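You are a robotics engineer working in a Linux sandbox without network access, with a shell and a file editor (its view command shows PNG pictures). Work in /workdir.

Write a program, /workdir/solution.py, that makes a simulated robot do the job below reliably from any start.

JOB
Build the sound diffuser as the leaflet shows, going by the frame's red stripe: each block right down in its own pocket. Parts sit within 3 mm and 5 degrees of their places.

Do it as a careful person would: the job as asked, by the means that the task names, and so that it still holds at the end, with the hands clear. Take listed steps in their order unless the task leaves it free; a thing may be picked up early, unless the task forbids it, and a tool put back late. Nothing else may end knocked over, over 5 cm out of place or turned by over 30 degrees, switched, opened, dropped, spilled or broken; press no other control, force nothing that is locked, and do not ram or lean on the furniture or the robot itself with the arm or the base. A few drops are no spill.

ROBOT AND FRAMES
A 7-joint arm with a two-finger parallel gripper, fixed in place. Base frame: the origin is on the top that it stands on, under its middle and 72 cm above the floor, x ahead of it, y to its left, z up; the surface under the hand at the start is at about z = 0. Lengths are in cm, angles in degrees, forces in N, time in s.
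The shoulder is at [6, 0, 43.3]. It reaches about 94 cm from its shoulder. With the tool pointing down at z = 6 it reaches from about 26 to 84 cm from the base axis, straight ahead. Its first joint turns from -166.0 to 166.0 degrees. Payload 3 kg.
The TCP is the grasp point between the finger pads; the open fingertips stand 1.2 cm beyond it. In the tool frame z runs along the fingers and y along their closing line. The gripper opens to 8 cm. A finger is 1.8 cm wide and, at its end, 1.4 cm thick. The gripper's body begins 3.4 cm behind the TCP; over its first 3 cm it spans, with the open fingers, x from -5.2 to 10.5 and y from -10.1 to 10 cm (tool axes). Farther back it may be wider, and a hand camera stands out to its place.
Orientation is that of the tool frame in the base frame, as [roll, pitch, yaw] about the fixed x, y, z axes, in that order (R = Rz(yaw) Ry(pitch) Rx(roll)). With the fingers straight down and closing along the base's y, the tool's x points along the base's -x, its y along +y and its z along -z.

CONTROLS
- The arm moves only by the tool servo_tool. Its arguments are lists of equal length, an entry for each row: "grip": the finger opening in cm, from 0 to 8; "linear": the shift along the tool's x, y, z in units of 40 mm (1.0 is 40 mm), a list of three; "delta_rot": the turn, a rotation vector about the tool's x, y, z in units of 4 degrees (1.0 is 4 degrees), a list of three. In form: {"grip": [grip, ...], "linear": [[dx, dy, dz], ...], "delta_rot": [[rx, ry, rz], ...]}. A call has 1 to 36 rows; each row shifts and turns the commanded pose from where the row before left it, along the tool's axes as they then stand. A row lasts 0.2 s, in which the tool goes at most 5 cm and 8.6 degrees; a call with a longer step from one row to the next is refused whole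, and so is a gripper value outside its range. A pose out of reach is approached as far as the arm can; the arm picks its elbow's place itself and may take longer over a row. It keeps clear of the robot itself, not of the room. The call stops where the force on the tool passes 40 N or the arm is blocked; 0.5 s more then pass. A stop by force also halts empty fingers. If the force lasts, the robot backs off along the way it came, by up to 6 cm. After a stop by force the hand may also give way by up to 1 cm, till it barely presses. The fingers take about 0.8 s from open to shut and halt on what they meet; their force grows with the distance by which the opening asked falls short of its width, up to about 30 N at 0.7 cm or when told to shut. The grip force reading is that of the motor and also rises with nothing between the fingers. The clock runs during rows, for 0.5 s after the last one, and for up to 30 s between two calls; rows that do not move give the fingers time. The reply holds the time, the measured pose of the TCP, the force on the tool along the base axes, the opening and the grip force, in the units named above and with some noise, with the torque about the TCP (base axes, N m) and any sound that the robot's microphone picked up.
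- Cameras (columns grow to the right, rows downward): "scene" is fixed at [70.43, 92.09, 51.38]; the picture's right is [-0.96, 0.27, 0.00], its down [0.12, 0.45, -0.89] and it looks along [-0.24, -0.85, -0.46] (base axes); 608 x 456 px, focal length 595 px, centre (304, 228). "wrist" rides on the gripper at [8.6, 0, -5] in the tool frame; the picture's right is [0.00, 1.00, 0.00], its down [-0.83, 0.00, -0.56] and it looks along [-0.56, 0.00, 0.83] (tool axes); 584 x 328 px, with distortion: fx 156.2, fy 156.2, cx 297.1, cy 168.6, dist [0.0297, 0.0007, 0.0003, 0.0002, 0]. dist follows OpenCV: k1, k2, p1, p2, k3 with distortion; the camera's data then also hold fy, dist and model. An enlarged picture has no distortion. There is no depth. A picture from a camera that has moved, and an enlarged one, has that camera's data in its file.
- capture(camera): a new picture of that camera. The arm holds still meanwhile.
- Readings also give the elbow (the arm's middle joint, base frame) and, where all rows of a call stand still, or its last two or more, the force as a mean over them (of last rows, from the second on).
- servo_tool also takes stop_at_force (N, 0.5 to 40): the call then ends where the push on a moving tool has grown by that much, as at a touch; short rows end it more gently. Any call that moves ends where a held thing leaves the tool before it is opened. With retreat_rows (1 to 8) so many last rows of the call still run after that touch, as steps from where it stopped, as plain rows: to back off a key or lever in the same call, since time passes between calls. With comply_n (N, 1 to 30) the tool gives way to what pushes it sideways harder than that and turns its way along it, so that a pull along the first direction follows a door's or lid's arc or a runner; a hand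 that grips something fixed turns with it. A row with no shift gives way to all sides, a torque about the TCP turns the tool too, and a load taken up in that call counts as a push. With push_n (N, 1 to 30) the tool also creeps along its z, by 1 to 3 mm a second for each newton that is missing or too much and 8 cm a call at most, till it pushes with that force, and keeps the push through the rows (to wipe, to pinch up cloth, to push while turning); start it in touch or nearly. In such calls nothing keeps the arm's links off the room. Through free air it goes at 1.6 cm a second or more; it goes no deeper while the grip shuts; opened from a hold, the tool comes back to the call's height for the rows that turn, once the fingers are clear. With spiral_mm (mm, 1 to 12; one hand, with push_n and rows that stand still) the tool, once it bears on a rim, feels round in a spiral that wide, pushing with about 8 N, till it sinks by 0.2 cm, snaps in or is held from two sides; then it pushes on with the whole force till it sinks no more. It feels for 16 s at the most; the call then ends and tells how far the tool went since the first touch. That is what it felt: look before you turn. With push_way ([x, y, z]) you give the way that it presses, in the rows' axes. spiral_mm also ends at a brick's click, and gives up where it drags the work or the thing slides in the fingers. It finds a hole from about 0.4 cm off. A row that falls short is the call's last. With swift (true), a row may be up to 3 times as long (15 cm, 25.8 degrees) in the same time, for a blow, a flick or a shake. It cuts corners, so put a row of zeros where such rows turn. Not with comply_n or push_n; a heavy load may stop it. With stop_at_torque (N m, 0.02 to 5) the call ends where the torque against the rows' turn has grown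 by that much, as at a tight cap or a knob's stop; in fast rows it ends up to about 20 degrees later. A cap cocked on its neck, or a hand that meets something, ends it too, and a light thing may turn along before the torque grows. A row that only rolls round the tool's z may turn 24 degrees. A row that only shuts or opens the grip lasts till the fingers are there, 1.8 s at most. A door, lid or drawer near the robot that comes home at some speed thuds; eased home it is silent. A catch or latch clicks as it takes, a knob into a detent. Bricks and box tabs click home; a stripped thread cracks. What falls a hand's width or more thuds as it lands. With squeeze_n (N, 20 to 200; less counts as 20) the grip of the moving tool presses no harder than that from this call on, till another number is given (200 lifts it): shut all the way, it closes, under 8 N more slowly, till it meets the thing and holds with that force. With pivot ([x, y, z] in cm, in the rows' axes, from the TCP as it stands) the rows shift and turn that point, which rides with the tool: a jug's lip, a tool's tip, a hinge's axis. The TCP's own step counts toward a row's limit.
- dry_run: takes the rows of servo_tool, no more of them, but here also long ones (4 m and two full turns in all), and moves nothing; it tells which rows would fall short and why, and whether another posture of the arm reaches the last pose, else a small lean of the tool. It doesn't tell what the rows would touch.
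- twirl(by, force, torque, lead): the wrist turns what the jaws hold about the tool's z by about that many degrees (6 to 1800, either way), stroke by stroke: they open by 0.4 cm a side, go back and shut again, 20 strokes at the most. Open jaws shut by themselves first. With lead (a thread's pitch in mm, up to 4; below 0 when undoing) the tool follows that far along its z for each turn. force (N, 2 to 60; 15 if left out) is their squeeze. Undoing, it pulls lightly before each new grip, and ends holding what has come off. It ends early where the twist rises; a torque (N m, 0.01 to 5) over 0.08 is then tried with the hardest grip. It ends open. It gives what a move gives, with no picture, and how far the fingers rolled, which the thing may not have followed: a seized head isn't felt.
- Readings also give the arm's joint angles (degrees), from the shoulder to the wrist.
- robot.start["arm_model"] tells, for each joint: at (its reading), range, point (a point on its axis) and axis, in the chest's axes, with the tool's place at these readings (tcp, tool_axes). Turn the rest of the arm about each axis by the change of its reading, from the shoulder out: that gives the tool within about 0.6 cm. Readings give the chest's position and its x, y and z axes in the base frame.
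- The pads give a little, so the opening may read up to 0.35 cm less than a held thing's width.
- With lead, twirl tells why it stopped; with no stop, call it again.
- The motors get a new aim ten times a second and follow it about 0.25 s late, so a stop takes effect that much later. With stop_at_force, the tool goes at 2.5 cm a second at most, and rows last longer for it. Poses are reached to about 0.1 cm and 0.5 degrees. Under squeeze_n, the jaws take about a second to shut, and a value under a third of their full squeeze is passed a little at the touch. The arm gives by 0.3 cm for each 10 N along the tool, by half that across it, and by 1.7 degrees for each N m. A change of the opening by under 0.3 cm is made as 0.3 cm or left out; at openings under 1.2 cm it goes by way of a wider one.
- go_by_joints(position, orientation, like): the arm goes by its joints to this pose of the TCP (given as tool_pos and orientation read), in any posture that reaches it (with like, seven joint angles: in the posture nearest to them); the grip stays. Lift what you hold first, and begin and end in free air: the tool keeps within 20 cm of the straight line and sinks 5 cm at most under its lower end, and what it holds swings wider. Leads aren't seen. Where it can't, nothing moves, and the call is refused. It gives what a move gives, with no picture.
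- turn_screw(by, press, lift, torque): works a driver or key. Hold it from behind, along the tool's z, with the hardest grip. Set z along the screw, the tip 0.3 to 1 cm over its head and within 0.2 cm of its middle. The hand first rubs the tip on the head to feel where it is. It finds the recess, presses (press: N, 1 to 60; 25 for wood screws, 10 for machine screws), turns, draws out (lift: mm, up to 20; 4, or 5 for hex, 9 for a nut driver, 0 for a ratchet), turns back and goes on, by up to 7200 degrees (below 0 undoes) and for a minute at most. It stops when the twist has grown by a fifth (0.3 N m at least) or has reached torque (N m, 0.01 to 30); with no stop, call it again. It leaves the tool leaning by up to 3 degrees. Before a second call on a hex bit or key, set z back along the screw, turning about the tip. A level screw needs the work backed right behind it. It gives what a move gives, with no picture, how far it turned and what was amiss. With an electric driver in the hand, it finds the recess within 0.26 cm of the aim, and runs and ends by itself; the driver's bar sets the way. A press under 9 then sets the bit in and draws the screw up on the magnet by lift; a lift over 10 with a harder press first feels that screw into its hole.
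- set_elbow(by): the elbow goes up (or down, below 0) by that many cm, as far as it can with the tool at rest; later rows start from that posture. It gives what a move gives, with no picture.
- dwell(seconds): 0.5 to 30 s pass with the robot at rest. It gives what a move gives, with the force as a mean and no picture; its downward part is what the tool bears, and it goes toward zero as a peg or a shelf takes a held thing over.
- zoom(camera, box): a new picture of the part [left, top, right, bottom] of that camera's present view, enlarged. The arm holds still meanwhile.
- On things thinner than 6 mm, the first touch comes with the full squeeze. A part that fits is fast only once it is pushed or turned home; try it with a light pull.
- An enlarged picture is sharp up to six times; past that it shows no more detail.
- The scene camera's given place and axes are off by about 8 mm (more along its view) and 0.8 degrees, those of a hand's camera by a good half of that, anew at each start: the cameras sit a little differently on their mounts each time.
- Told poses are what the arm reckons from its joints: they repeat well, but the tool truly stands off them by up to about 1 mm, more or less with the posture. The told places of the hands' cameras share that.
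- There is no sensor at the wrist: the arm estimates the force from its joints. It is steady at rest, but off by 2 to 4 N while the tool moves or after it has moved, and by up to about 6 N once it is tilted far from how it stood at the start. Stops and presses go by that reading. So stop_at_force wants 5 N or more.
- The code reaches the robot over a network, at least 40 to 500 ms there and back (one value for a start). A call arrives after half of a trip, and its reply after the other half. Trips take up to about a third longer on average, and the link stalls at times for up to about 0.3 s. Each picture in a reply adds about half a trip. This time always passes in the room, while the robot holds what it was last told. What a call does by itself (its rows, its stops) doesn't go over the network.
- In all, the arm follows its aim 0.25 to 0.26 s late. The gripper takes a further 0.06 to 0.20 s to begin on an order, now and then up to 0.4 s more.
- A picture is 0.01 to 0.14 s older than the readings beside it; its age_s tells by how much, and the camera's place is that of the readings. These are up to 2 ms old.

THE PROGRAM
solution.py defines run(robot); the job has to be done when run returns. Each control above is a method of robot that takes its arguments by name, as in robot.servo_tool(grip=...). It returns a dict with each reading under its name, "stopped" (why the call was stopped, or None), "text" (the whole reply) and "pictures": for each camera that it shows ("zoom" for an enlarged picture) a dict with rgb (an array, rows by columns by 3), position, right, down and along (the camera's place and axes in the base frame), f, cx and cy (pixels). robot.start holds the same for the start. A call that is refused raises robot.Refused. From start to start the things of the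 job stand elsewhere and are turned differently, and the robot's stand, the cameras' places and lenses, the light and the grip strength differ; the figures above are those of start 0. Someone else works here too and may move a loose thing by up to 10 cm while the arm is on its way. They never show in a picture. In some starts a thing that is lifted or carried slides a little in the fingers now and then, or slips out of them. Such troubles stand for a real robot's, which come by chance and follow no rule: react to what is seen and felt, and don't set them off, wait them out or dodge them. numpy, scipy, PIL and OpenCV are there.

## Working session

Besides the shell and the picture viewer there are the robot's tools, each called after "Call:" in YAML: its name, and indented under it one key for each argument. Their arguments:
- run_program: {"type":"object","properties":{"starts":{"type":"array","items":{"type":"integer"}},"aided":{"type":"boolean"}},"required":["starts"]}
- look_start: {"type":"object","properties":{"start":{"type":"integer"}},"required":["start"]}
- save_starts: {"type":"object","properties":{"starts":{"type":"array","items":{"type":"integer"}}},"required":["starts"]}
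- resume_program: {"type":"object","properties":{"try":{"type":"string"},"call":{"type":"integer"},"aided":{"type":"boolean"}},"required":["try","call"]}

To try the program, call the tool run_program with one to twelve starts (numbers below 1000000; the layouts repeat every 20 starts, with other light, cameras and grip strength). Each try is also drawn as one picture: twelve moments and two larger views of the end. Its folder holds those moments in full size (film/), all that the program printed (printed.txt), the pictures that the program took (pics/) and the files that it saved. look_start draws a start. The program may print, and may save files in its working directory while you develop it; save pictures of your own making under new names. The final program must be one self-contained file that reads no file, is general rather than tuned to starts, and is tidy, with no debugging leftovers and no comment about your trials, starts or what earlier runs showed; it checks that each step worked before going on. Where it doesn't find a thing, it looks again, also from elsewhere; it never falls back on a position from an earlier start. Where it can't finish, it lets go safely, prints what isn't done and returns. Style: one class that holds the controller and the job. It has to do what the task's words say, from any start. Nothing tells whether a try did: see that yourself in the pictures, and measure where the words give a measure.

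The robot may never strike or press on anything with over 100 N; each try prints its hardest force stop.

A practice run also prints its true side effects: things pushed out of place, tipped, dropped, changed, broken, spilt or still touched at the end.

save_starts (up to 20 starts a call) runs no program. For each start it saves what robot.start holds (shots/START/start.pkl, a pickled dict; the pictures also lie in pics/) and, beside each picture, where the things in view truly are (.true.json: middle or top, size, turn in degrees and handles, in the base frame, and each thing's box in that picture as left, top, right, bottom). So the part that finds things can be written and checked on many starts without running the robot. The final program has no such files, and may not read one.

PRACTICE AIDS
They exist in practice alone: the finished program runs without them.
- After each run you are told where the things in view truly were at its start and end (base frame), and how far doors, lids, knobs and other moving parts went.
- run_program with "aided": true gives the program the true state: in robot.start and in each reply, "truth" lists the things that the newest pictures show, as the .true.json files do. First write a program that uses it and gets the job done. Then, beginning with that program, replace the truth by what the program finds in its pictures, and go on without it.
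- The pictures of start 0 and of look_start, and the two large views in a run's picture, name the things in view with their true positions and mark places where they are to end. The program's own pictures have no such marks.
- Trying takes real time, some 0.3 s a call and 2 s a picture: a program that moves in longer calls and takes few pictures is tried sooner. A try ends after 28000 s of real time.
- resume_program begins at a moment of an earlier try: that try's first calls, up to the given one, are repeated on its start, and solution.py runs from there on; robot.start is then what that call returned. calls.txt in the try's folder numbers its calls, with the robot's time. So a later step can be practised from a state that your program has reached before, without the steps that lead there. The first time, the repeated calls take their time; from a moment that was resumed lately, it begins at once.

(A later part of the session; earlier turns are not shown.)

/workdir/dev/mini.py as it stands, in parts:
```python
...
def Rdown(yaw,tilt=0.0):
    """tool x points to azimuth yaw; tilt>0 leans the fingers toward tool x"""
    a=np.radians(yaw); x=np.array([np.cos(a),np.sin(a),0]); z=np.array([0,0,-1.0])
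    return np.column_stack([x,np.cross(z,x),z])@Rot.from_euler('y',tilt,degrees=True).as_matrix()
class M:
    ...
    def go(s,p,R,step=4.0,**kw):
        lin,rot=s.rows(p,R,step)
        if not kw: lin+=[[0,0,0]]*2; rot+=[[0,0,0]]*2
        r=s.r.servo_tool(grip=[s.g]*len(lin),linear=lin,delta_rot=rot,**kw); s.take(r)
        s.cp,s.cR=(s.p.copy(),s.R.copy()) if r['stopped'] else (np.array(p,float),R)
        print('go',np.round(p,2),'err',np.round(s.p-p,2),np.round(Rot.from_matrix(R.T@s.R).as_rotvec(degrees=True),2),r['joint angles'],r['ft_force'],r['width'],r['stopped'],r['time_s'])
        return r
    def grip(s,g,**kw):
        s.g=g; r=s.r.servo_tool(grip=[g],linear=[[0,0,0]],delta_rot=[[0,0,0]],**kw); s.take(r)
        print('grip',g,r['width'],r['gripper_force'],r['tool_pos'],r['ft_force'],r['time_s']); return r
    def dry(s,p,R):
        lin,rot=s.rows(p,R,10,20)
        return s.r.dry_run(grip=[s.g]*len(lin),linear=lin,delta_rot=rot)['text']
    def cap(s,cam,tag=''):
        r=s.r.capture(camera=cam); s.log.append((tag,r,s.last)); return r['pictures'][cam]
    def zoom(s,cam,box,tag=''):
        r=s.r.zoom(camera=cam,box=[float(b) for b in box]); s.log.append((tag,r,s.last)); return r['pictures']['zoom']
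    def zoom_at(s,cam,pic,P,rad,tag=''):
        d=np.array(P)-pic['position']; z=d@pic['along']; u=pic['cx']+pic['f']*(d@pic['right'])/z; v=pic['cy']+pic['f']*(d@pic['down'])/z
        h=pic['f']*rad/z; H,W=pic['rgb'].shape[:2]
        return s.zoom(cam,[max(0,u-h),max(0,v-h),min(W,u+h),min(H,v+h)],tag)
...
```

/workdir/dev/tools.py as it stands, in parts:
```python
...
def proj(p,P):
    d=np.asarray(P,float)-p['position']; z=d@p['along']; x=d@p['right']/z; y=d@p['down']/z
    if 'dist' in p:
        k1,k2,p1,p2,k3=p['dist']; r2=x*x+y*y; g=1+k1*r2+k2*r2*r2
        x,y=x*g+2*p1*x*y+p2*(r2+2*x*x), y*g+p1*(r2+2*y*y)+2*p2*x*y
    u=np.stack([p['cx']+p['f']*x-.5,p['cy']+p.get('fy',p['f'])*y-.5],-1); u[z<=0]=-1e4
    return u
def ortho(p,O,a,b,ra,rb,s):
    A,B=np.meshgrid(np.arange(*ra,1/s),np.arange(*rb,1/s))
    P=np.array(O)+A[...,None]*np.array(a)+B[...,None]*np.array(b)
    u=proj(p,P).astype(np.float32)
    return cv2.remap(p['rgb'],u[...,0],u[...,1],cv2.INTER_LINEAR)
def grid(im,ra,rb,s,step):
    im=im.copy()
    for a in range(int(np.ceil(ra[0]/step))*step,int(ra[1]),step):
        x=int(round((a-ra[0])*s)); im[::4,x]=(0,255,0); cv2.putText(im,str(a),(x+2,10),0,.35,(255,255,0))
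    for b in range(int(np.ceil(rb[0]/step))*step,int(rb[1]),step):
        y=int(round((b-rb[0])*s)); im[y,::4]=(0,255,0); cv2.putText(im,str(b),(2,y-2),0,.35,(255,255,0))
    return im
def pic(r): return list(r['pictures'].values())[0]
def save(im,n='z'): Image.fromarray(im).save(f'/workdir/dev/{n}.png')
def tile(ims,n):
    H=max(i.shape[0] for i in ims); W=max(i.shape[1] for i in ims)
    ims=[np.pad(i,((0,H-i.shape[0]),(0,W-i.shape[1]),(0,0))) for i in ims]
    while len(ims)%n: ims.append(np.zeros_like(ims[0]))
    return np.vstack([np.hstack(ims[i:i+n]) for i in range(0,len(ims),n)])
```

View /workdir/dev/z.png

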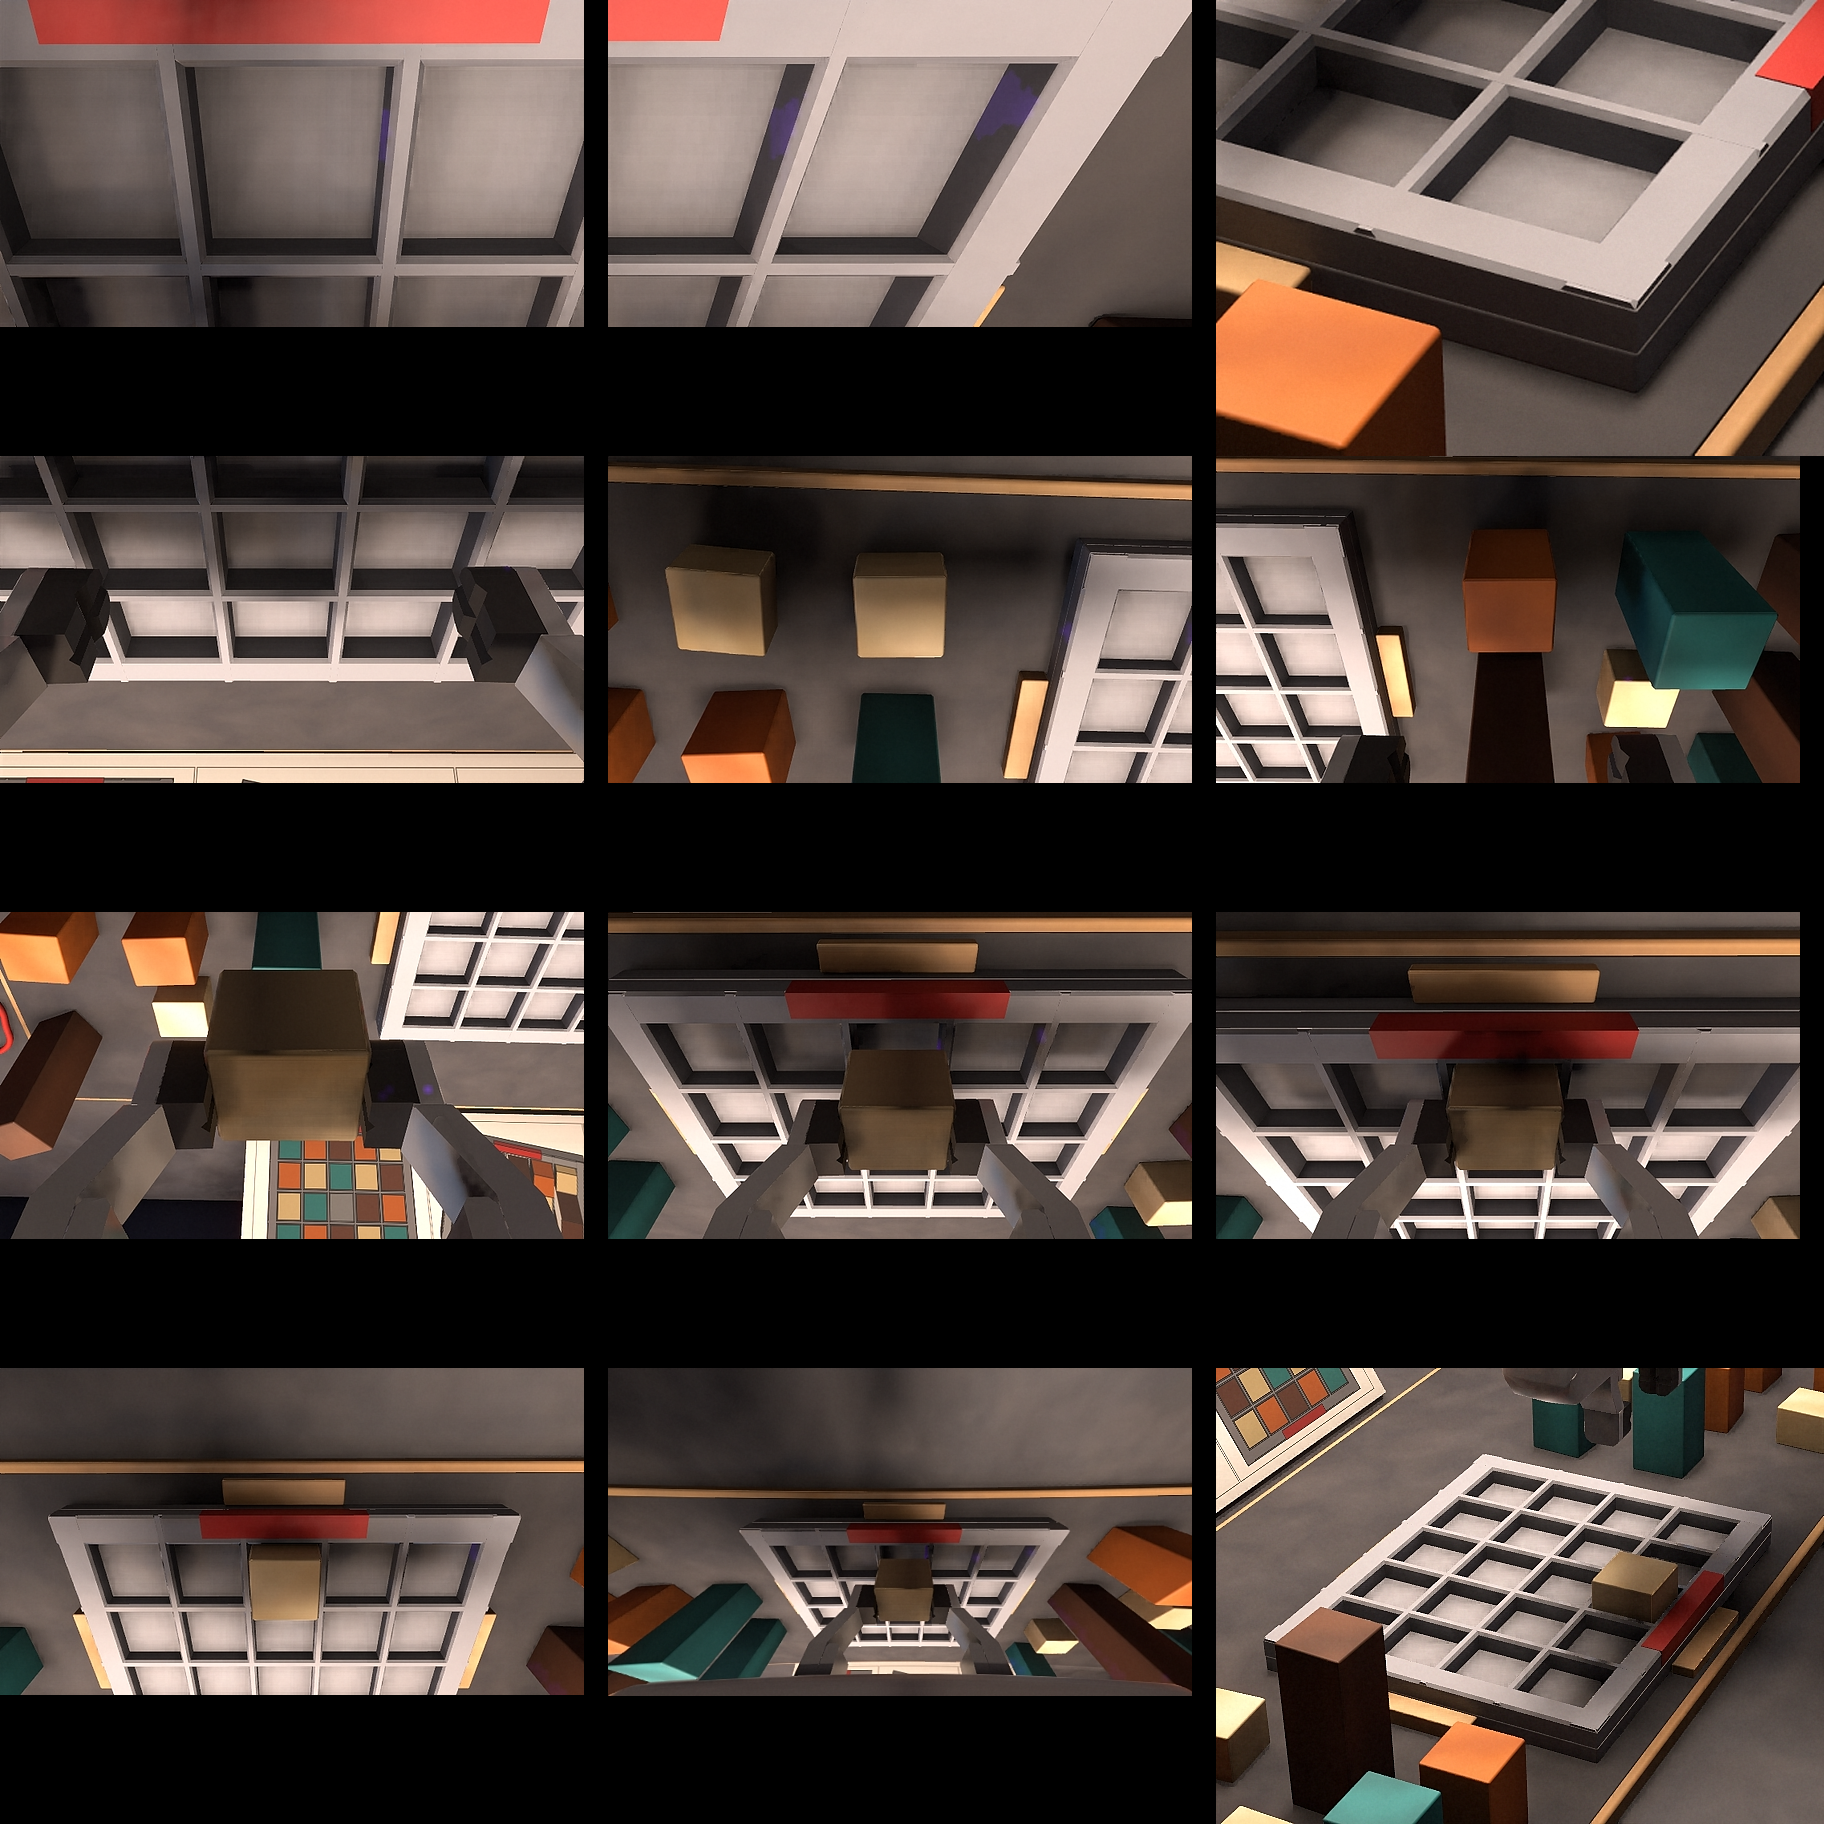

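```bash
cd /workdir/dev; cat > fitframe.py <<'EOF'
from tools import *
from scipy.optimize import least_squares
L=pickle.load(open('../runs/004_start2/log.pkl','rb')); V=[pic(r) for t,r,_ in L[1:] if t[0]=='f' and t!='fing']
def cam(p,x):
    R=np.column_stack([p['right'],p['down'],p['along']]); U,_,Vt=np.linalg.svd(R); R=U@Vt
    R2=R@Rot.from_rotvec(x[3:6],degrees=True).as_matrix()
    q=dict(p); q.update(position=p['position']+R@x[:3],right=R2[:,0],down=R2[:,1],along=R2[:,2],f=p['f']*(1+x[14]),cx=p['cx']+x[17],cy=p['cy']+x[18]); return q
def model(x):
    pitch,pw,a,b=x[10:14]; P=[];N=[];K=[]
    for i in range(5):
        for j in range(4):
            c=np.array([(i-2)*pitch,(j-1.5)*pitch])
            for n in ([1,0],[-1,0],[0,1],[0,-1]):
                n=np.array(n);t=n[::-1]
                for s in (-.7,.7):
                    P.append([*(c+n*pw/2+t*s),0]); N.append([*-n,0]);K.append(0)
                    P.append([*(c+n*pw/2+t*s),-x[15]]); N.append([*n,0]);K.append(2)
    for s in np.linspace(-.9,.9,30):
        for sg in (1,-1):
            if abs(s)>.45: P.append([s*a,sg*b,x[16]]);N.append([0,sg,0]);K.append(1);P.append([sg*a,s*b,x[16]]);N.append([sg,0,0]);K.append(1)
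    R=Rot.from_euler('z',x[9],degrees=True).as_matrix()
    return np.array(P)@R.T+x[6:9], np.array(N)@R.T,np.array(K)
x=np.array([0,0,0,0,0,0,57,19.5,2.85,45,4,3.6,11.2,9.2,0.,.75,.1,0,0])
def measure(p,x,w):
    q=cam(p,x);P,N,K=model(x); T=np.cross(N,[0,0,1]); u=proj(q,P); t=proj(q,P+.01*T)-u; t/=np.linalg.norm(t,axis=1,keepdims=True)
    n=np.c_[t[:,1],-t[:,0]]; n*=np.sign(((proj(q,P+.01*N)-u)*n).sum(1))[:,None]
    band=((proj(q,P-[0,0,.75])-u)*n).sum(1)*np.where(K==2,-1,1)
    g=cv2.GaussianBlur(p['rgb'].astype(np.float32).mean(2),(0,0),.6); s=np.arange(-w-1,w+1.01,.5)
    pr=0
    for k in (-2,-1,0,1,2):
        m=(u[:,None]+n[:,None]*s[None,:,None]+k*t[:,None]).astype(np.float32); pr=pr+cv2.remap(g,m[...,0],m[...,1],cv2.INTER_LINEAR)/5
    d=pr[:,:-2]-pr[:,2:]; i=d[:,1:-1].argmax(1)+1; r=np.arange(len(i)); a,b,c=d[r,i-1],d[r,i],d[r,i+1]
    off=s[i+1]+.25*(a-c)/np.minimum(a-2*b+c,-1e-6)
    ok=(b>4)&(b>=a)&(b>=c)&(u[:,0]>w+4)&(u[:,0]<580-w)&(u[:,1]>w+4)&(u[:,1]<323-w)&((K==1)|(band>2.5))
    return u+n*off[:,None],n,ok
for w in (10,8,6,4,3,2,2):
    Ms=[measure(p,x,w) for p in V]; W=None
    for it in range(3):
        def raw(x):
            P,N,K=model(x); return np.concatenate([((proj(cam(p,x),P)-m)*n).sum(1)[ok] for p,(m,n,ok) in zip(V,Ms)])
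        W=1/np.sqrt(1+(raw(x)/(w/3))**2); x0=x.copy()
        r=least_squares(lambda x:np.r_[W*raw(x),x[:3]/.5,x[3:6]/.5,x[14]/.0003,x[17:19]/.05,(x[10:17]-x0[10:17])*(1000 if w>4 else 0)],x); x=r.x
    print(w,np.round(x,3).tolist(),np.median(abs(raw(x))),len(r.fun))
for p in V:
    xx=x.copy()
    for w in (2,2):
        m,n,ok=measure(p,xx,w)
        def res(y):
            xx[6:10]=y; P,N,K=model(xx); return ((proj(cam(p,xx),P)-m)*n).sum(1)[ok]
        r=least_squares(res,xx[6:10].copy(),loss='cauchy',f_scale=.3); xx[6:10]=r.x
    print(np.round(r.x-x[6:10],3),np.median(abs(r.fun)))
np.save('he2.npy',x)
ra,rb,s=(-25,35),(-30,30),9
ims=[]
for st,c in ((11,'wrist'),(3,'wrist'),(15,'wrist'),(0,'scene'),(2,'scene'),(15,'scene')):
    p=pickle.load(open(f'../shots/{st}/start.pkl','rb'))['pictures'][c]; p['rgb']=(255*(p['rgb']/255)**.55).astype(np.uint8)
    ims.append(grid(ortho(p,[0,0,10],[1,0,0],[0,1,0],ra,rb,s),ra,rb,s,10))
save(tile(ims,3))
EOF
python3 fitframe.py
```

```text
10 [0.133, 0.034, -0.503, -0.05, -0.132, 0.071, 57.025, 19.557, 2.964, 45.073, 4.0, 3.599, 11.2, 9.2, 0.0, 0.753, 0.101, -0.004, 0.008] 0.4056070840280528 1337
8 [0.132, 0.057, -0.522, -0.032, -0.13, 0.057, 57.027, 19.553, 2.984, 45.08, 4.0, 3.598, 11.201, 9.199, 0.0, 0.757, 0.102, -0.005, 0.009] 0.3847323059939143 1348
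6 [0.13, 0.073, -0.527, -0.008, -0.133, 0.069, 57.03, 19.551, 2.987, 45.058, 4.0, 3.596, 11.201, 9.199, -0.0, 0.76, 0.103, -0.004, 0.004] 0.3667967031583473 1364
4 [0.12, 0.064, -0.517, -0.026, -0.113, 0.072, 57.032, 19.551, 3.069, 45.063, 4.003, 3.526, 11.184, 9.185, -0.0, 0.867, 0.054, -0.002, 0.014] 0.19532115981203446 1364
3 [0.117, 0.067, -0.524, -0.028, -0.111, 0.077, 57.034, 19.553, 3.075, 45.062, 4.002, 3.517, 11.184, 9.185, -0.0, 0.857, 0.057, -0.002, 0.013] 0.17083886964709305 1365
2 [0.115, 0.073, -0.532, -0.033, -0.109, 0.079, 57.036, 19.556, 3.082, 45.065, 4.001, 3.507, 11.183, 9.186, -0.0, 0.843, 0.062, -0.002, 0.011] 0.1475248972308169 1354
2 [0.115, 0.073, -0.532, -0.032, -0.107, 0.073, 57.036, 19.556, 3.081, 45.067, 4.001, 3.508, 11.183, 9.187, -0.0, 0.842, 0.062, -0.002, 0.011] 0.13799107673235164 1349
[-0.017 -0.001  0.028 -0.027] 0.07560886260043967
[-0.001  0.006  0.011 -0.013] 0.0777813986176824
[ 0.004  0.015 -0.024  0.064] 0.16574735358547987
[ 0.007 -0.008 -0.008  0.051] 0.08552188804855851
[-0.003 -0.005  0.002 -0.003] 0.07857614127194498
[ 0.004 -0.004 -0.041  0.002] 0.08816189194966784
[-0.026  0.017  0.029 -0.052] 0.1097742729222657
[ 0.015 -0.009 -0.044 -0.042] 0.08379098179802395
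```

View /workdir/dev/z.png

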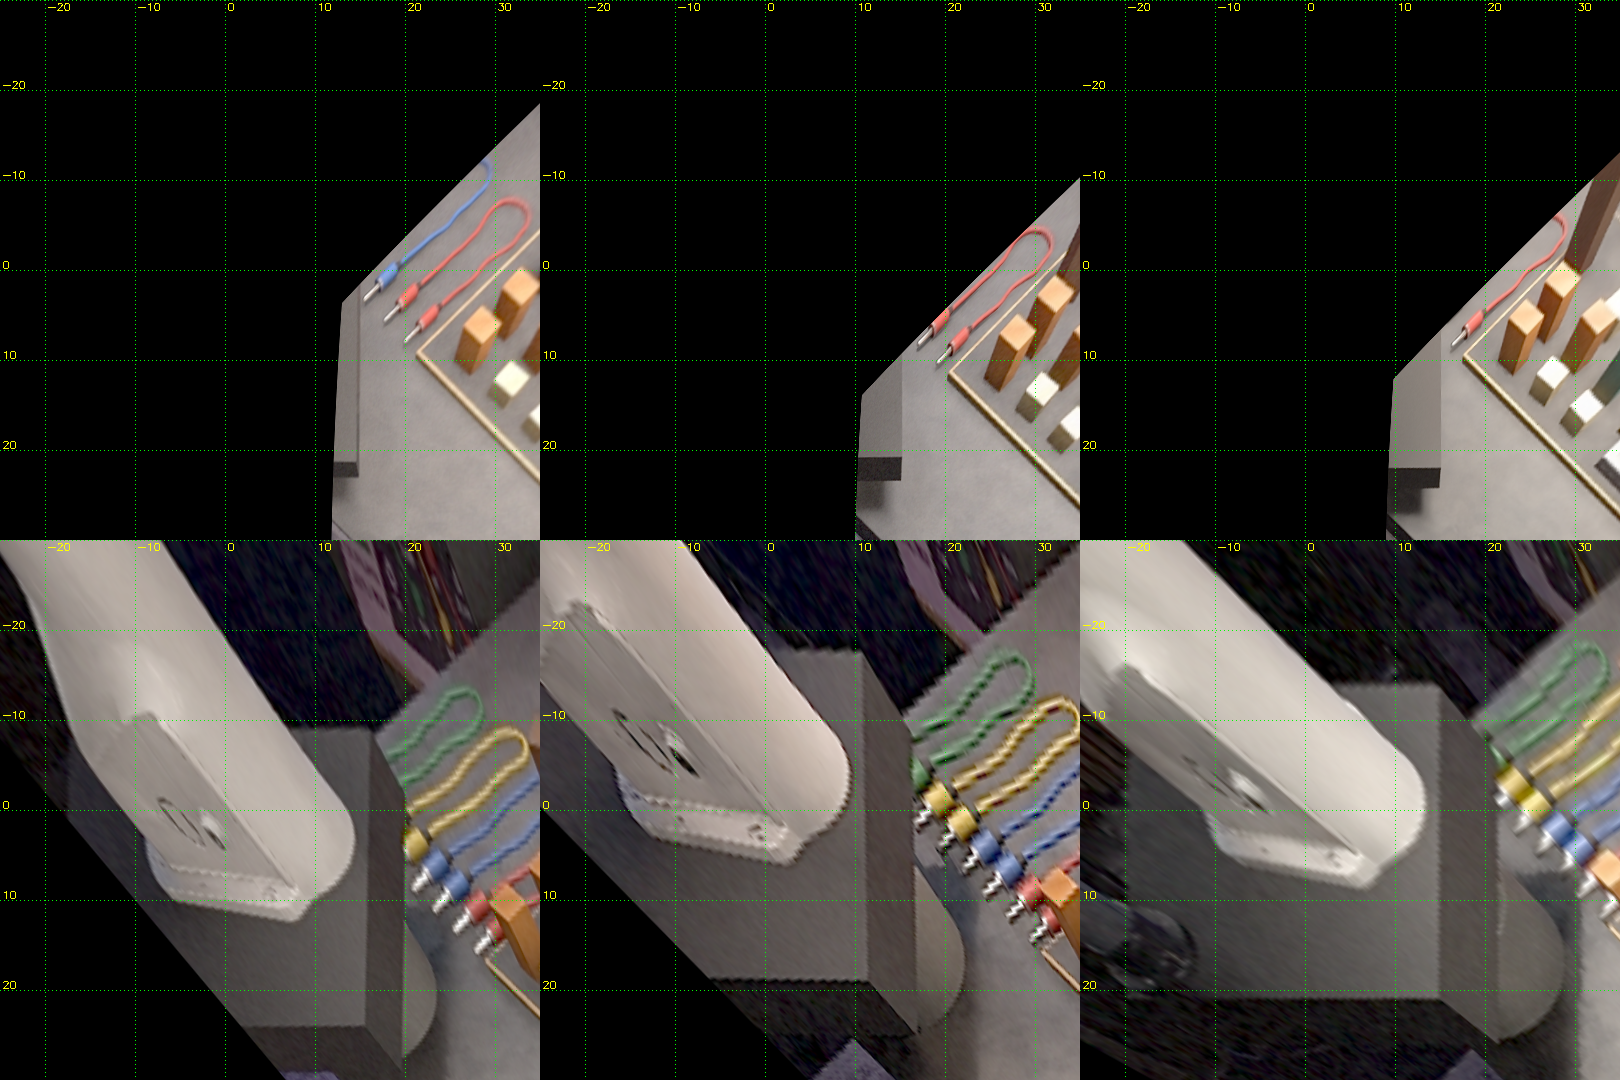

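```bash
cd /workdir; cat > dev/ik.py <<'EOF'
import numpy as np
from mini import Rdown
SH=np.array([6,0,43.3]); UP,FORE=32.66,39.28
def joints(p,R):
    z=R[:,2]; c=np.asarray(p)-20.7*z-SH
    a6=np.cross([0,0,1.],c)
    for _ in range(25):
        a6=a6-z*(a6@z); a6/=np.linalg.norm(a6); d=np.cross(z,a6); W=c+8.8*d
        L=np.linalg.norm(W); r=np.array([W[0],W[1],0]); h=np.linalg.norm(r); r/=h
        Lc=np.clip(L,7,UP+FORE-1e-3)
        inner=np.degrees(np.arccos((UP**2+FORE**2-Lc**2)/(2*UP*FORE))); sh=np.degrees(np.arccos((UP**2+Lc**2-FORE**2)/(2*UP*Lc)))
        j2=90-np.degrees(np.arctan2(W[2],h))-sh-14.63; j4=180-inner+26.76
        b=np.radians(j2+j4); a5=r*np.sin(b)+np.array([0,0,np.cos(b)])
        n=np.cross(a5,z); n*=np.sign(n@a6); a6=.5*a6+.5*n/np.linalg.norm(n)
    j6=np.degrees(np.arctan2(-a5@d,a5@z)); j7=np.degrees(np.arctan2(-d@R[:,1],d@R[:,0]))
    return np.round([L,j2,j4,j6,j7],1)
if __name__=='__main__':
    for p,y,t in (([39.5,11.5,3.8],137,0),([52.76,23.74,16],135,-15),([56.29,24.45,20],100,15),([50.64,13.14,18],225,25)): print(joints(p,Rdown(y,t)))
    for P in ([26.3,-1.7,5.5],[26.3,-1.7,12],[29.8,1.8,5.5],[29.8,1.8,12],[31.1,3.1,3.8]):
        for y,t in ((135,0),(135,10),(135,20),(225,10),(225,20),(315,-15),(45,-15)): print(P,y,t,joints(P,Rdown(y,t)))
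    for t in (30,35,40,45,50): print(t,joints([84.1,36.9,7.4],Rdown(225,-t)),joints([84.1,36.9,7.4],Rdown(215,-t)))
EOF
cd dev; python3 ik.py
```

```text
[  48.    44.1  123.5  -12.4 -118.1]
[ 59.8  45.3  94.5 -40.1 -81.4]
[ 63.3  47.2  83.7 -48.6 -94.8]
[ 63.2  53.   84.1 -66.4 162.8]
[26.3, -1.7, 5.5] 135 0 [  33.8   33.3  151.6    4.9 -139.8]
[26.3, -1.7, 5.5] 135 10 [ 21.9  33.6 172.8 -18.2  43.4]
[26.3, -1.7, 5.5] 135 20 [ 39.5  42.9 140.8 -16.5 175.1]
[26.3, -1.7, 5.5] 225 10 [ 21.8  34.4 173.  -20.2 -52.7]
[26.3, -1.7, 5.5] 225 20 [  38.1   42.5  143.5  -14.9 -169.6]
[26.3, -1.7, 5.5] 315 -15 [ 37.3  40.  145.  -10.5 -10.1]
[26.3, -1.7, 5.5] 45 -15 [ 34.6  38.9 150.1  -7.6  28.2]
[26.3, -1.7, 12] 135 0 [  31.    19.2  156.7   -4.1 -139.8]
[26.3, -1.7, 12] 135 10 [  33.6   24.4  152.   -13.3 -172.9]
[26.3, -1.7, 12] 135 20 [  36.9   30.7  145.8  -23.2 -176.4]
[26.3, -1.7, 12] 225 10 [ 32.7  23.9 153.6 -12.2 173.4]
[26.3, -1.7, 12] 225 20 [ 35.9  30.1 147.8 -21.9 177.2]
[26.3, -1.7, 12] 315 -15 [ 35.2  27.4 149.  -18.3   4.8]
[26.3, -1.7, 12] 45 -15 [ 34.3  26.9 150.8 -17.1  -4.1]
[29.8, 1.8, 5.5] 135 0 [  36.9   34.5  145.9    0.4 -130.7]
[29.8, 1.8, 5.5] 135 10 [ 37.2  37.8 145.3  -7.4 167.6]
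[29.8, 1.8, 5.5] 135 20 [ 41.7  43.8 136.7 -19.6 179.3]
[29.8, 1.8, 5.5] 225 10 [  38.9   38.6  142.    -9.4 -178.3]
[29.8, 1.8, 5.5] 225 20 [ 42.7  44.3 134.6 -21.  178.6]
[29.8, 1.8, 5.5] 315 -15 [ 39.8  40.9 140.4 -13.9  -2.7]
[29.8, 1.8, 5.5] 45 -15 [ 40.9  41.4 138.2 -15.3  -0.6]
[29.8, 1.8, 12] 135 0 [  34.3   21.6  150.6   -7.7 -130.7]
[29.8, 1.8, 12] 135 10 [  36.4   26.2  146.8  -16.2 -164.8]
[29.8, 1.8, 12] 135 20 [  39.3   32.1  141.3  -25.8 -172. ]
[29.8, 1.8, 12] 225 10 [ 37.   26.6 145.6 -17.1 166.7]
[29.8, 1.8, 12] 225 20 [ 40.2  32.7 139.6 -27.1 172.5]
[29.8, 1.8, 12] 315 -15 [ 37.8  29.1 144.2 -21.   10.6]
[29.8, 1.8, 12] 45 -15 [ 38.6  29.6 142.7 -22.1  -9.7]
[31.1, 3.1, 3.8] 135 0 [  38.9   38.4  142.     0.4 -128. ]
[31.1, 3.1, 3.8] 135 10 [ 37.   40.6 145.6  -5.6 150.2]
[31.1, 3.1, 3.8] 135 20 [ 43.4  47.2 133.3 -19.6 179.2]
[31.1, 3.1, 3.8] 225 10 [ 41.3  42.5 137.4 -10.1 179.6]
[31.1, 3.1, 3.8] 225 20 [ 45.1  48.  129.8 -22.  177.6]
[31.1, 3.1, 3.8] 315 -15 [ 41.4  44.4 137.2 -13.8  -3.5]
[31.1, 3.1, 3.8] 45 -15 [ 43.2  45.2 133.6 -16.2  -1.9]
30 [ 85.7  84.7  27.4 -41.5 145.6] [ 85.   84.4  27.4 -39.2 162.4]
35 [ 84.   85.4  27.4 -37.2 140.1] [ 83.2  84.9  27.4 -34.  159.1]
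40 [ 82.5  86.4  27.4 -33.2 132.6] [ 81.4  85.6  27.4 -29.  154. ]
45 [ 81.   87.8  27.4 -29.8 122.4] [ 79.8  86.7  27.4 -24.  145.9]
50 [ 79.7  89.9  27.4 -27.2 109. ] [ 78.2  88.4  27.4 -19.6 131.6]
```

```bash
cd /workdir; cat > dev/ik.py <<'EOF'
import numpy as np
from mini import Rdown
SH=np.array([6,0,43.3]); UP,FORE=32.66,39.28
def joints(p,R):
    x,y,z=(np.asarray(p)-SH)@R; e=np.hypot(x,y)-8.8; z-=20.7; L=np.hypot(e,z)
    j6=np.degrees(np.arctan2(e,z)-np.arccos(np.clip((FORE**2+L*L-UP**2)/(2*FORE*L),-1,1)))-12.13
    return np.round([L,j6,np.degrees(np.arctan2(y,-x))],1)
if __name__=='__main__':
    for p,y,t in (([39.5,11.5,3.8],137,0),([52.76,23.74,16],135,-15),([56.29,24.45,20],100,15),([50.64,13.14,18],225,25)): print(joints(p,Rdown(y,t)))
    for P in ([26.3,-1.7,5.5],[26.3,-1.7,9],[29.8,1.8,5.5],[29.8,1.8,12],[31.1,3.1,3.8]):
        print(P,*[f'{y},{t}:{joints(P,Rdown(y,t))}' for y,t in ((135,0),(135,10),(135,20),(225,10),(225,20),(315,-15),(45,-15))])
    for t in (30,35,40,45,50): print(t,joints([84.1,36.9,7.4],Rdown(225,-t)),joints([84.1,36.9,7.4],Rdown(215,-t)))
EOF
cd dev; python3 ik.py; cd ..;  cat dev/mini.py > solution.py; cat >> solution.py <<'EOF'
def run(robot):
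    m=M(robot); sc=robot.start['pictures']['scene']
    C=np.array([53.5,16.0,2.8]); u=np.array([1,1,0])/2**.5; v=np.array([1,-1,0])/2**.5
    def look(tag,cam,at,yaw,tilt,rad):
        R=Rdown(yaw,tilt); m.go(np.array(cam)-R@[8.6,0,-5],R); w=m.zoom('wrist',[0,0,584,328],'w'+tag); m.zoom_at('wrist',w,at,rad,'z'+tag)
    N=C-27*u+3*v; F=C+26*u+3*v
    look('0',C+[0,0,30]-8*v,C,135,0,14)
    look('1',N+[0,0,30]+6*u-12*v,N,135,10,13)
    look('2',N+[0,0,30]+12*u+6*v,N,80,10,13)
    look('3',N+[0,0,26]+10*u+12*v,N,225,25,13)
    look('4',F+[0,0,30]-14*u,F,225,0,13)
    look('5',F+[0,0,28]-6*u-14*v,F,150,0,13)
    look('6',F+[0,0,26]-4*u+2*v,F,225,-10,13)
    m.go([45,0,22],Rdown(180)); m.go([40,-1.7,16],Rdown(137)); m.grip(5.2)
    B=np.array([26.3,-1.7,5.5])
    for y,t in ((137,0),(137,10),(137,20),(227,0),(227,10),(227,20),(317,0),(317,-15)):
        for dz in (0,6,10): print(y,t,dz,m.dry(B+[0,0,dz],Rdown(y,t))[:150])
    R=Rdown(137,0)
    m.go([33,-1.7,15],R); m.go([29,-1.7,13],R); m.go([26.3,-1.7,11],R); m.cap('scene','s0'); m.go([26.3,-1.7,8],R);  m.go(B,R,stop_at_force=6); m.cap('scene','s1'); m.grip(0)
    m.go([26.3,-1.7,9],R); m.go([26.3,-1.7,13],R);  m.go([26.3,-1.7,17],R); m.cap('scene','s2'); m.go([45,10,18],R);  m.zoom('wrist',[220,150,375,290],'h')
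    m.save()
EOF
```

```text
[ 32.6 -10.4  61.9]
[42.9 18.  80.1]
[46.  26.5 99.3]
[ 46.4  52.9 -25. ]
[26.3, -1.7, 5.5] 135,0:[ 20.6 -34.2  40.2] 135,10:[ 21.7 -17.9  31. ] 135,20:[23.7 -1.9 25.5] 225,10:[ 21.5 -19.8 -38.6] 225,20:[ 23.3  -4.6 -31.6] 315,-15:[  22.6   -9.8 -152.1] 45,-15:[ 22.3 -12.2 145.3]
[26.3, -1.7, 9] 135,0:[ 17.9 -27.2  40.2] 135,10:[ 19.2 -10.7  31.7] 135,20:[21.6  4.9 26.5] 225,10:[ 19.  -12.6 -39.4] 225,20:[ 21.1   2.2 -32.9] 315,-15:[  20.3   -2.7 -151.2] 45,-15:[ 20.   -5.1 144.2]
[29.8, 1.8, 5.5] 135,0:[ 22.8 -27.   49.3] 135,10:[ 24.  -13.4  39.6] 135,20:[26.   0.7 33.3] 225,10:[ 24.2 -11.8 -32.5] 225,20:[ 26.4   3.2 -27.5] 315,-15:[  24.9   -6.3 -143.9] 45,-15:[ 25.2  -4.2 150.3]
[29.8, 1.8, 12] 135,0:[ 18.4 -13.   49.3] 135,10:[20.2  0.1 41.1] 135,20:[22.6 13.  35.6] 225,10:[ 20.4   1.7 -33.8] 225,20:[ 23.1  15.4 -29.3] 315,-15:[  21.3    6.6 -141.9] 45,-15:[ 21.7   8.7 148.7]
[31.1, 3.1, 3.8] 135,0:[ 25.  -26.8  52. ] 135,10:[ 26.1 -14.2  42. ] 135,20:[28.  -0.6 35.3] 225,10:[ 26.4 -11.6 -30.4] 225,20:[ 28.7   3.5 -25.8] 315,-15:[  27.    -7.4 -141.7] 45,-15:[ 27.4  -4.  152.2]
30 [ 72.3  33.  -29. ] [ 72.1  30.6 -14.6]
35 [ 71.8  23.7 -32.3] [ 71.5  18.6 -16.5]
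40 [ 71.4  15.4 -36.6] [ 71.2  10.5 -19.1]
45 [ 71.1   9.2 -42.2] [ 71.1   3.7 -22.7]
50 [ 71.1   4.1 -49.6] [ 71.1  -2.  -28.2]
```

Call:
run_program:
  starts: [9]

```text
start 9: the program ran to its end; ended at 62 s after 62 calls; force stops 0; side effects: tile block13 is still touched; picture: runs/005_start9/film.png
truly, at the start (base frame, cm): teal diffuser block middle [75.8, 18.9, 4.5], turned -140.0 degrees; cream diffuser block middle [40.7, -6.5, 2.5], turned -133.0 degrees; brown diffuser block middle [66.2, 28.6, 5.5], turned -137.0 degrees; orange diffuser block middle [75.8, 28.6, 3.5], turned -130.0 degrees; teal diffuser block middle [66.2, 38.2, 4.5], turned -134.0 degrees; orange diffuser block middle [31.1, -6.5, 3.5], turned -138.0 degrees; brown diffuser block middle [34.9, -13.6, 5.5], turned 112.0 degrees; teal diffuser block middle [40.7, 3.1, 4.5], turned -135.0 degrees; cream diffuser block middle [31.1, 3.1, 2.5], turned -139.0 degrees; brown diffuser block middle [71.0, 43.0, 5.5], turned -132.0 degrees; cream diffuser block middle [71.0, 33.4, 2.5], turned -136.0 degrees; teal diffuser block middle [45.5, -1.7, 4.5], turned -140.0 degrees; cream diffuser block middle [35.9, 7.9, 2.5], turned -133.0 degrees; orange diffuser block middle [26.3, -1.7, 3.5], turned -137.0 degrees; cream diffuser block middle [71.0, 23.8, 2.5], turned -130.0 degrees; orange diffuser block middle [61.4, 33.4, 3.5], turned -134.0 degrees
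truly, at the end (base frame, cm): teal diffuser block middle [75.8, 18.9, 4.5], turned -140.0 degrees; cream diffuser block middle [40.7, -6.5, 2.5], turned -133.0 degrees; brown diffuser block middle [66.2, 28.6, 5.5], turned -137.0 degrees; orange diffuser block middle [75.8, 28.6, 3.5], turned -130.0 degrees; teal diffuser block middle [66.2, 38.2, 4.5], turned -134.0 degrees; orange diffuser block middle [31.1, -6.5, 3.5], turned -138.0 degrees; brown diffuser block middle [34.9, -13.6, 5.5], turned 112.0 degrees; teal diffuser block middle [40.7, 3.1, 4.5], turned -135.0 degrees; cream diffuser block middle [31.1, 3.1, 2.5], turned -139.0 degrees; brown diffuser block middle [71.0, 43.0, 5.5], turned -132.0 degrees; cream diffuser block middle [71.0, 33.4, 2.5], turned -136.0 degrees; teal diffuser block middle [45.5, -1.7, 4.5], turned -140.0 degrees; cream diffuser block middle [35.9, 7.9, 2.5], turned -133.0 degrees; orange diffuser block middle [44.9, 10.0, 15.9], turned -132.0 degrees; cream diffuser block middle [71.0, 23.8, 2.5], turned -130.0 degrees; orange diffuser block middle [61.4, 33.4, 3.5], turned -134.0 degrees
y row is in reach
227 0 10 would fall short: row 4, 5 (row 4: joint 4 at its end (1 is at the shoulder); short by 0.4 cm and 2.0 degrees; another posture of the arm reaches the 
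227 10 0 every row is in reach
227 10 6 every row is in reach
227 10 10 would fall short: row 5 (row 5: joint 4 at its end (1 is at the shoulder); short by 1.8 cm and 11.0 degrees; another posture of the arm reaches the la
227 20 0 every row is in reach
227 20 6 every row is in reach
227 20 10 every row is in reach
317 0 0 every row is in reach
317 0 6 every row is in reach
317 0 10 would fall short: row 8, 9 (row 8: joint 4, 7 at its end (1 is at the shoulder); short by 1.7 cm and 21.0 degrees; another posture of the arm reaches 
317 -15 0 would fall short: row 8, 9 (row 8: joint 7 at its end (1 is at the shoulder); short by 1.4 cm and 15.0 degrees; another posture of the arm reaches the
317 -15 6 would fall short: row 8, 9 (row 8: joint 7 at its end (1 is at the shoulder); short by 1.9 cm and 22.0 degrees; another posture of the arm reaches the
317 -15 10 would fall short: row 7, 8, 9 (row 7: joint 7 at its end (1 is at the shoulder); short by 0.4 cm and 5.0 degrees; another posture of the arm reaches t
go [33.  -1.7 15. ] err [-0.04 -0.04  0.08] [ 0.1 -0.  -0.1] [28.1, 5.6, -17.4, 173.3, 48.2, 2.2, 5.5] [-2.1, 0.8, 1.5] 5.2 None 45.2
go [29.  -1.7 13. ] err [-0.03 -0.1   0.08] [ 0.1 -0.  -0.2] [14.5, 13.3, 2.6, 166.7, 103.7, -0.6, -43.8] [-1.5, -0.6, 1.2] 5.2 None 46.9
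go [26.3 -1.7 11. ] err [-0.01 -0.08  0.1 ] [ 0.1 -0.  -0.2] [26.9, 19.2, -10.6, 163.9, 128.3, 4.4, -68.7] [-1.7, 1.8, 1.8] 5.2 None 48.3
go [26.3 -1.7  8. ] err [-0.05 -0.08  0.07] [ 0.1 -0.  -0.2] [31.9, 27.7, -15.5, 160.4, 134.8, 10.0, -74.3] [-1.3, 1.7, 1.1] 5.2 None 50.1
go [26.3 -1.7  5.5] err [-0.07 -0.12  0.09] [ 0.1  0.1 -0.2] [33.0, 34.1, -16.3, 157.5, 138.6, 13.7, -77.3] [-1.9, 2.4, 1.2] 5.2 None 51.9
grip 0 3.35 21.0 [26.22, -1.82, 5.6] [-1.5, 2.3, 1.2] 53.7
go [26.3 -1.7  9. ] err [-0.05 -0.11  0.07] [ 0.1 -0.  -0.2] [30.4, 25.0, -14.2, 161.5, 133.2, 8.1, -73.2] [-1.3, 3.2, -0.3] 3.35 None 55.1
go [26.3 -1.7 13. ] err [-0.02 -0.06  0.04] [ 0.1 -0.  -0.2] [20.9, 13.1, -3.3, 167.4, 119.0, 0.8, -58.5] [-1.8, 1.2, 0.7] 3.35 None 56.5
go [26.3 -1.7 17. ] err [-0.05 -0.08  0.1 ] [ 0.1 -0.  -0.2] [-45.4, 10.2, 53.3, 162.8, 143.4, -13.8, -93.9] [-2.1, 1.7, 0.5] 3.35 None 58.8
go [45 10 18] err [-0.06 -0.04  0.04] [ 0.1 -0.  -0.2] [-5.6, 30.0, 26.0, 122.2, 156.1, -32.8, -99.4] [-2.4, 0.9, -0.1] 3.35 None 61.6
```

```bash
cd /workdir; cut -c1-150 runs/005_start9/printed.txt | head -24; cd dev; python3 -c "
from tools import *
L=pickle.load(open('../runs/005_start9/log.pkl','rb')); D={t:pic(r) for t,r,_ in L[1:]}
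save(tile([D[k]['rgb'] for k in ['w0','z0','w1','z1','z2','z3','w4','z4','z5','w6','z6','h']],3))"
```

```text
go [53.92 15.58 27.8 ] err [-0.03 -0.03  0.01] [ 0.2  0.1 -0.2] [37.9, 6.5, -19.8, 136.1, 3.5, 38.0, 60.3] [-2.3, 1.2, 1.5] 8.0 None 3.5
go [37.66  2.14 26.38] err [-0.05  0.01  0.02] [ 0.02 -0.2  -0.1 ] [28.3, -21.0, -30.7, 166.0, -5.7, 39.5, 49.5] [-0.9, 1.4, 2.0] 8.0 None 6.7
go [47.94 -8.46 26.38] err [-0.04 -0.04 -0.  ] [-0.08 -0.1  -0.1 ] [22.3, -3.1, -36.0, 150.3, 14.5, 33.7, 74.1] [-1.0, 1.3, 0.7] 8.0 None 10.1
go [56.1  -2.61 20.63] err [-0.02  0.    0.04] [ 0.04 -0.1  -0.09] [23.2, 23.6, -21.6, 123.5, -10.4, 53.3, -35.7] [-3.4, 0.7, 1.5] 8.0 None 16.1
go [70.19 28.45 27.8 ] err [-0.03  0.01 -0.03] [ 0.2 -0.1  0. ] [30.8, 36.3, -8.4, 89.4, 5.8, 54.6, -24.4] [-1.7, 1.8, 1.4] 8.0 None 19.9
go [67.31 33.62 25.8 ] err [-0.04  0.01 -0.02] [ 0.3 -0.1  0.1] [45.9, 39.4, -20.9, 89.9, 16.0, 53.9, 49.9] [-0.7, 0.5, 1.1] 8.0 None 23.9
go [79.19 34.62 25.37] err [-0.08 -0.05 -0.04] [0.02 0.1  0.1 ] [26.8, 56.1, -3.6, 60.5, 7.8, 54.4, -23.9] [-0.5, 1.0, 1.5] 8.0 None 28.0
go [45  0 22] err [-0.04 -0.02  0.  ] [ 0.3 -0.  -0.3] [24.3, -0.9, -24.6, 158.2, -1.6, 22.5, 0.9] [-2.4, 2.0, 2.1] 8.0 None 32.5
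go [40.  -1.7 16. ] err [-0.03 -0.12  0.02] [ 0.1 -0.  -0.1] [22.3, 7.6, -20.4, 165.0, 17.8, 8.4, 27.2] [-1.6, 0.3, 1.6] 8.0 None 35.0
grip 5.2 5.2 0.1 [39.97, -1.82, 16.02] [-1.6, 0.4, 1.7] 36.4
137 0 0 every row is in reach
137 0 6 every row is in reach
137 0 10 would fall short: row 2 (row 2: joint 4 at its end (1 is at the shoulder); short by 3.2 cm and 0.0 degrees; another posture of the arm reache
137 10 0 every row is in reach
137 10 6 every row is in reach
137 10 10 would fall short: row 2 (row 2: joint 4 at its end (1 is at the shoulder); short by 1.6 cm and 1.0 degrees; another posture of the arm reach
137 20 0 every row is in reach
137 20 6 every row is in reach
137 20 10 every row is in reach
227 0 0 every row is in reach
227 0 6 every row is in reach
227 0 10 would fall short: row 4, 5 (row 4: joint 4 at its end (1 is at the shoulder); short by 0.4 cm and 2.0 degrees; another posture of the arm rea
227 10 0 every row is in reach
227 10 6 every row is in reach
```

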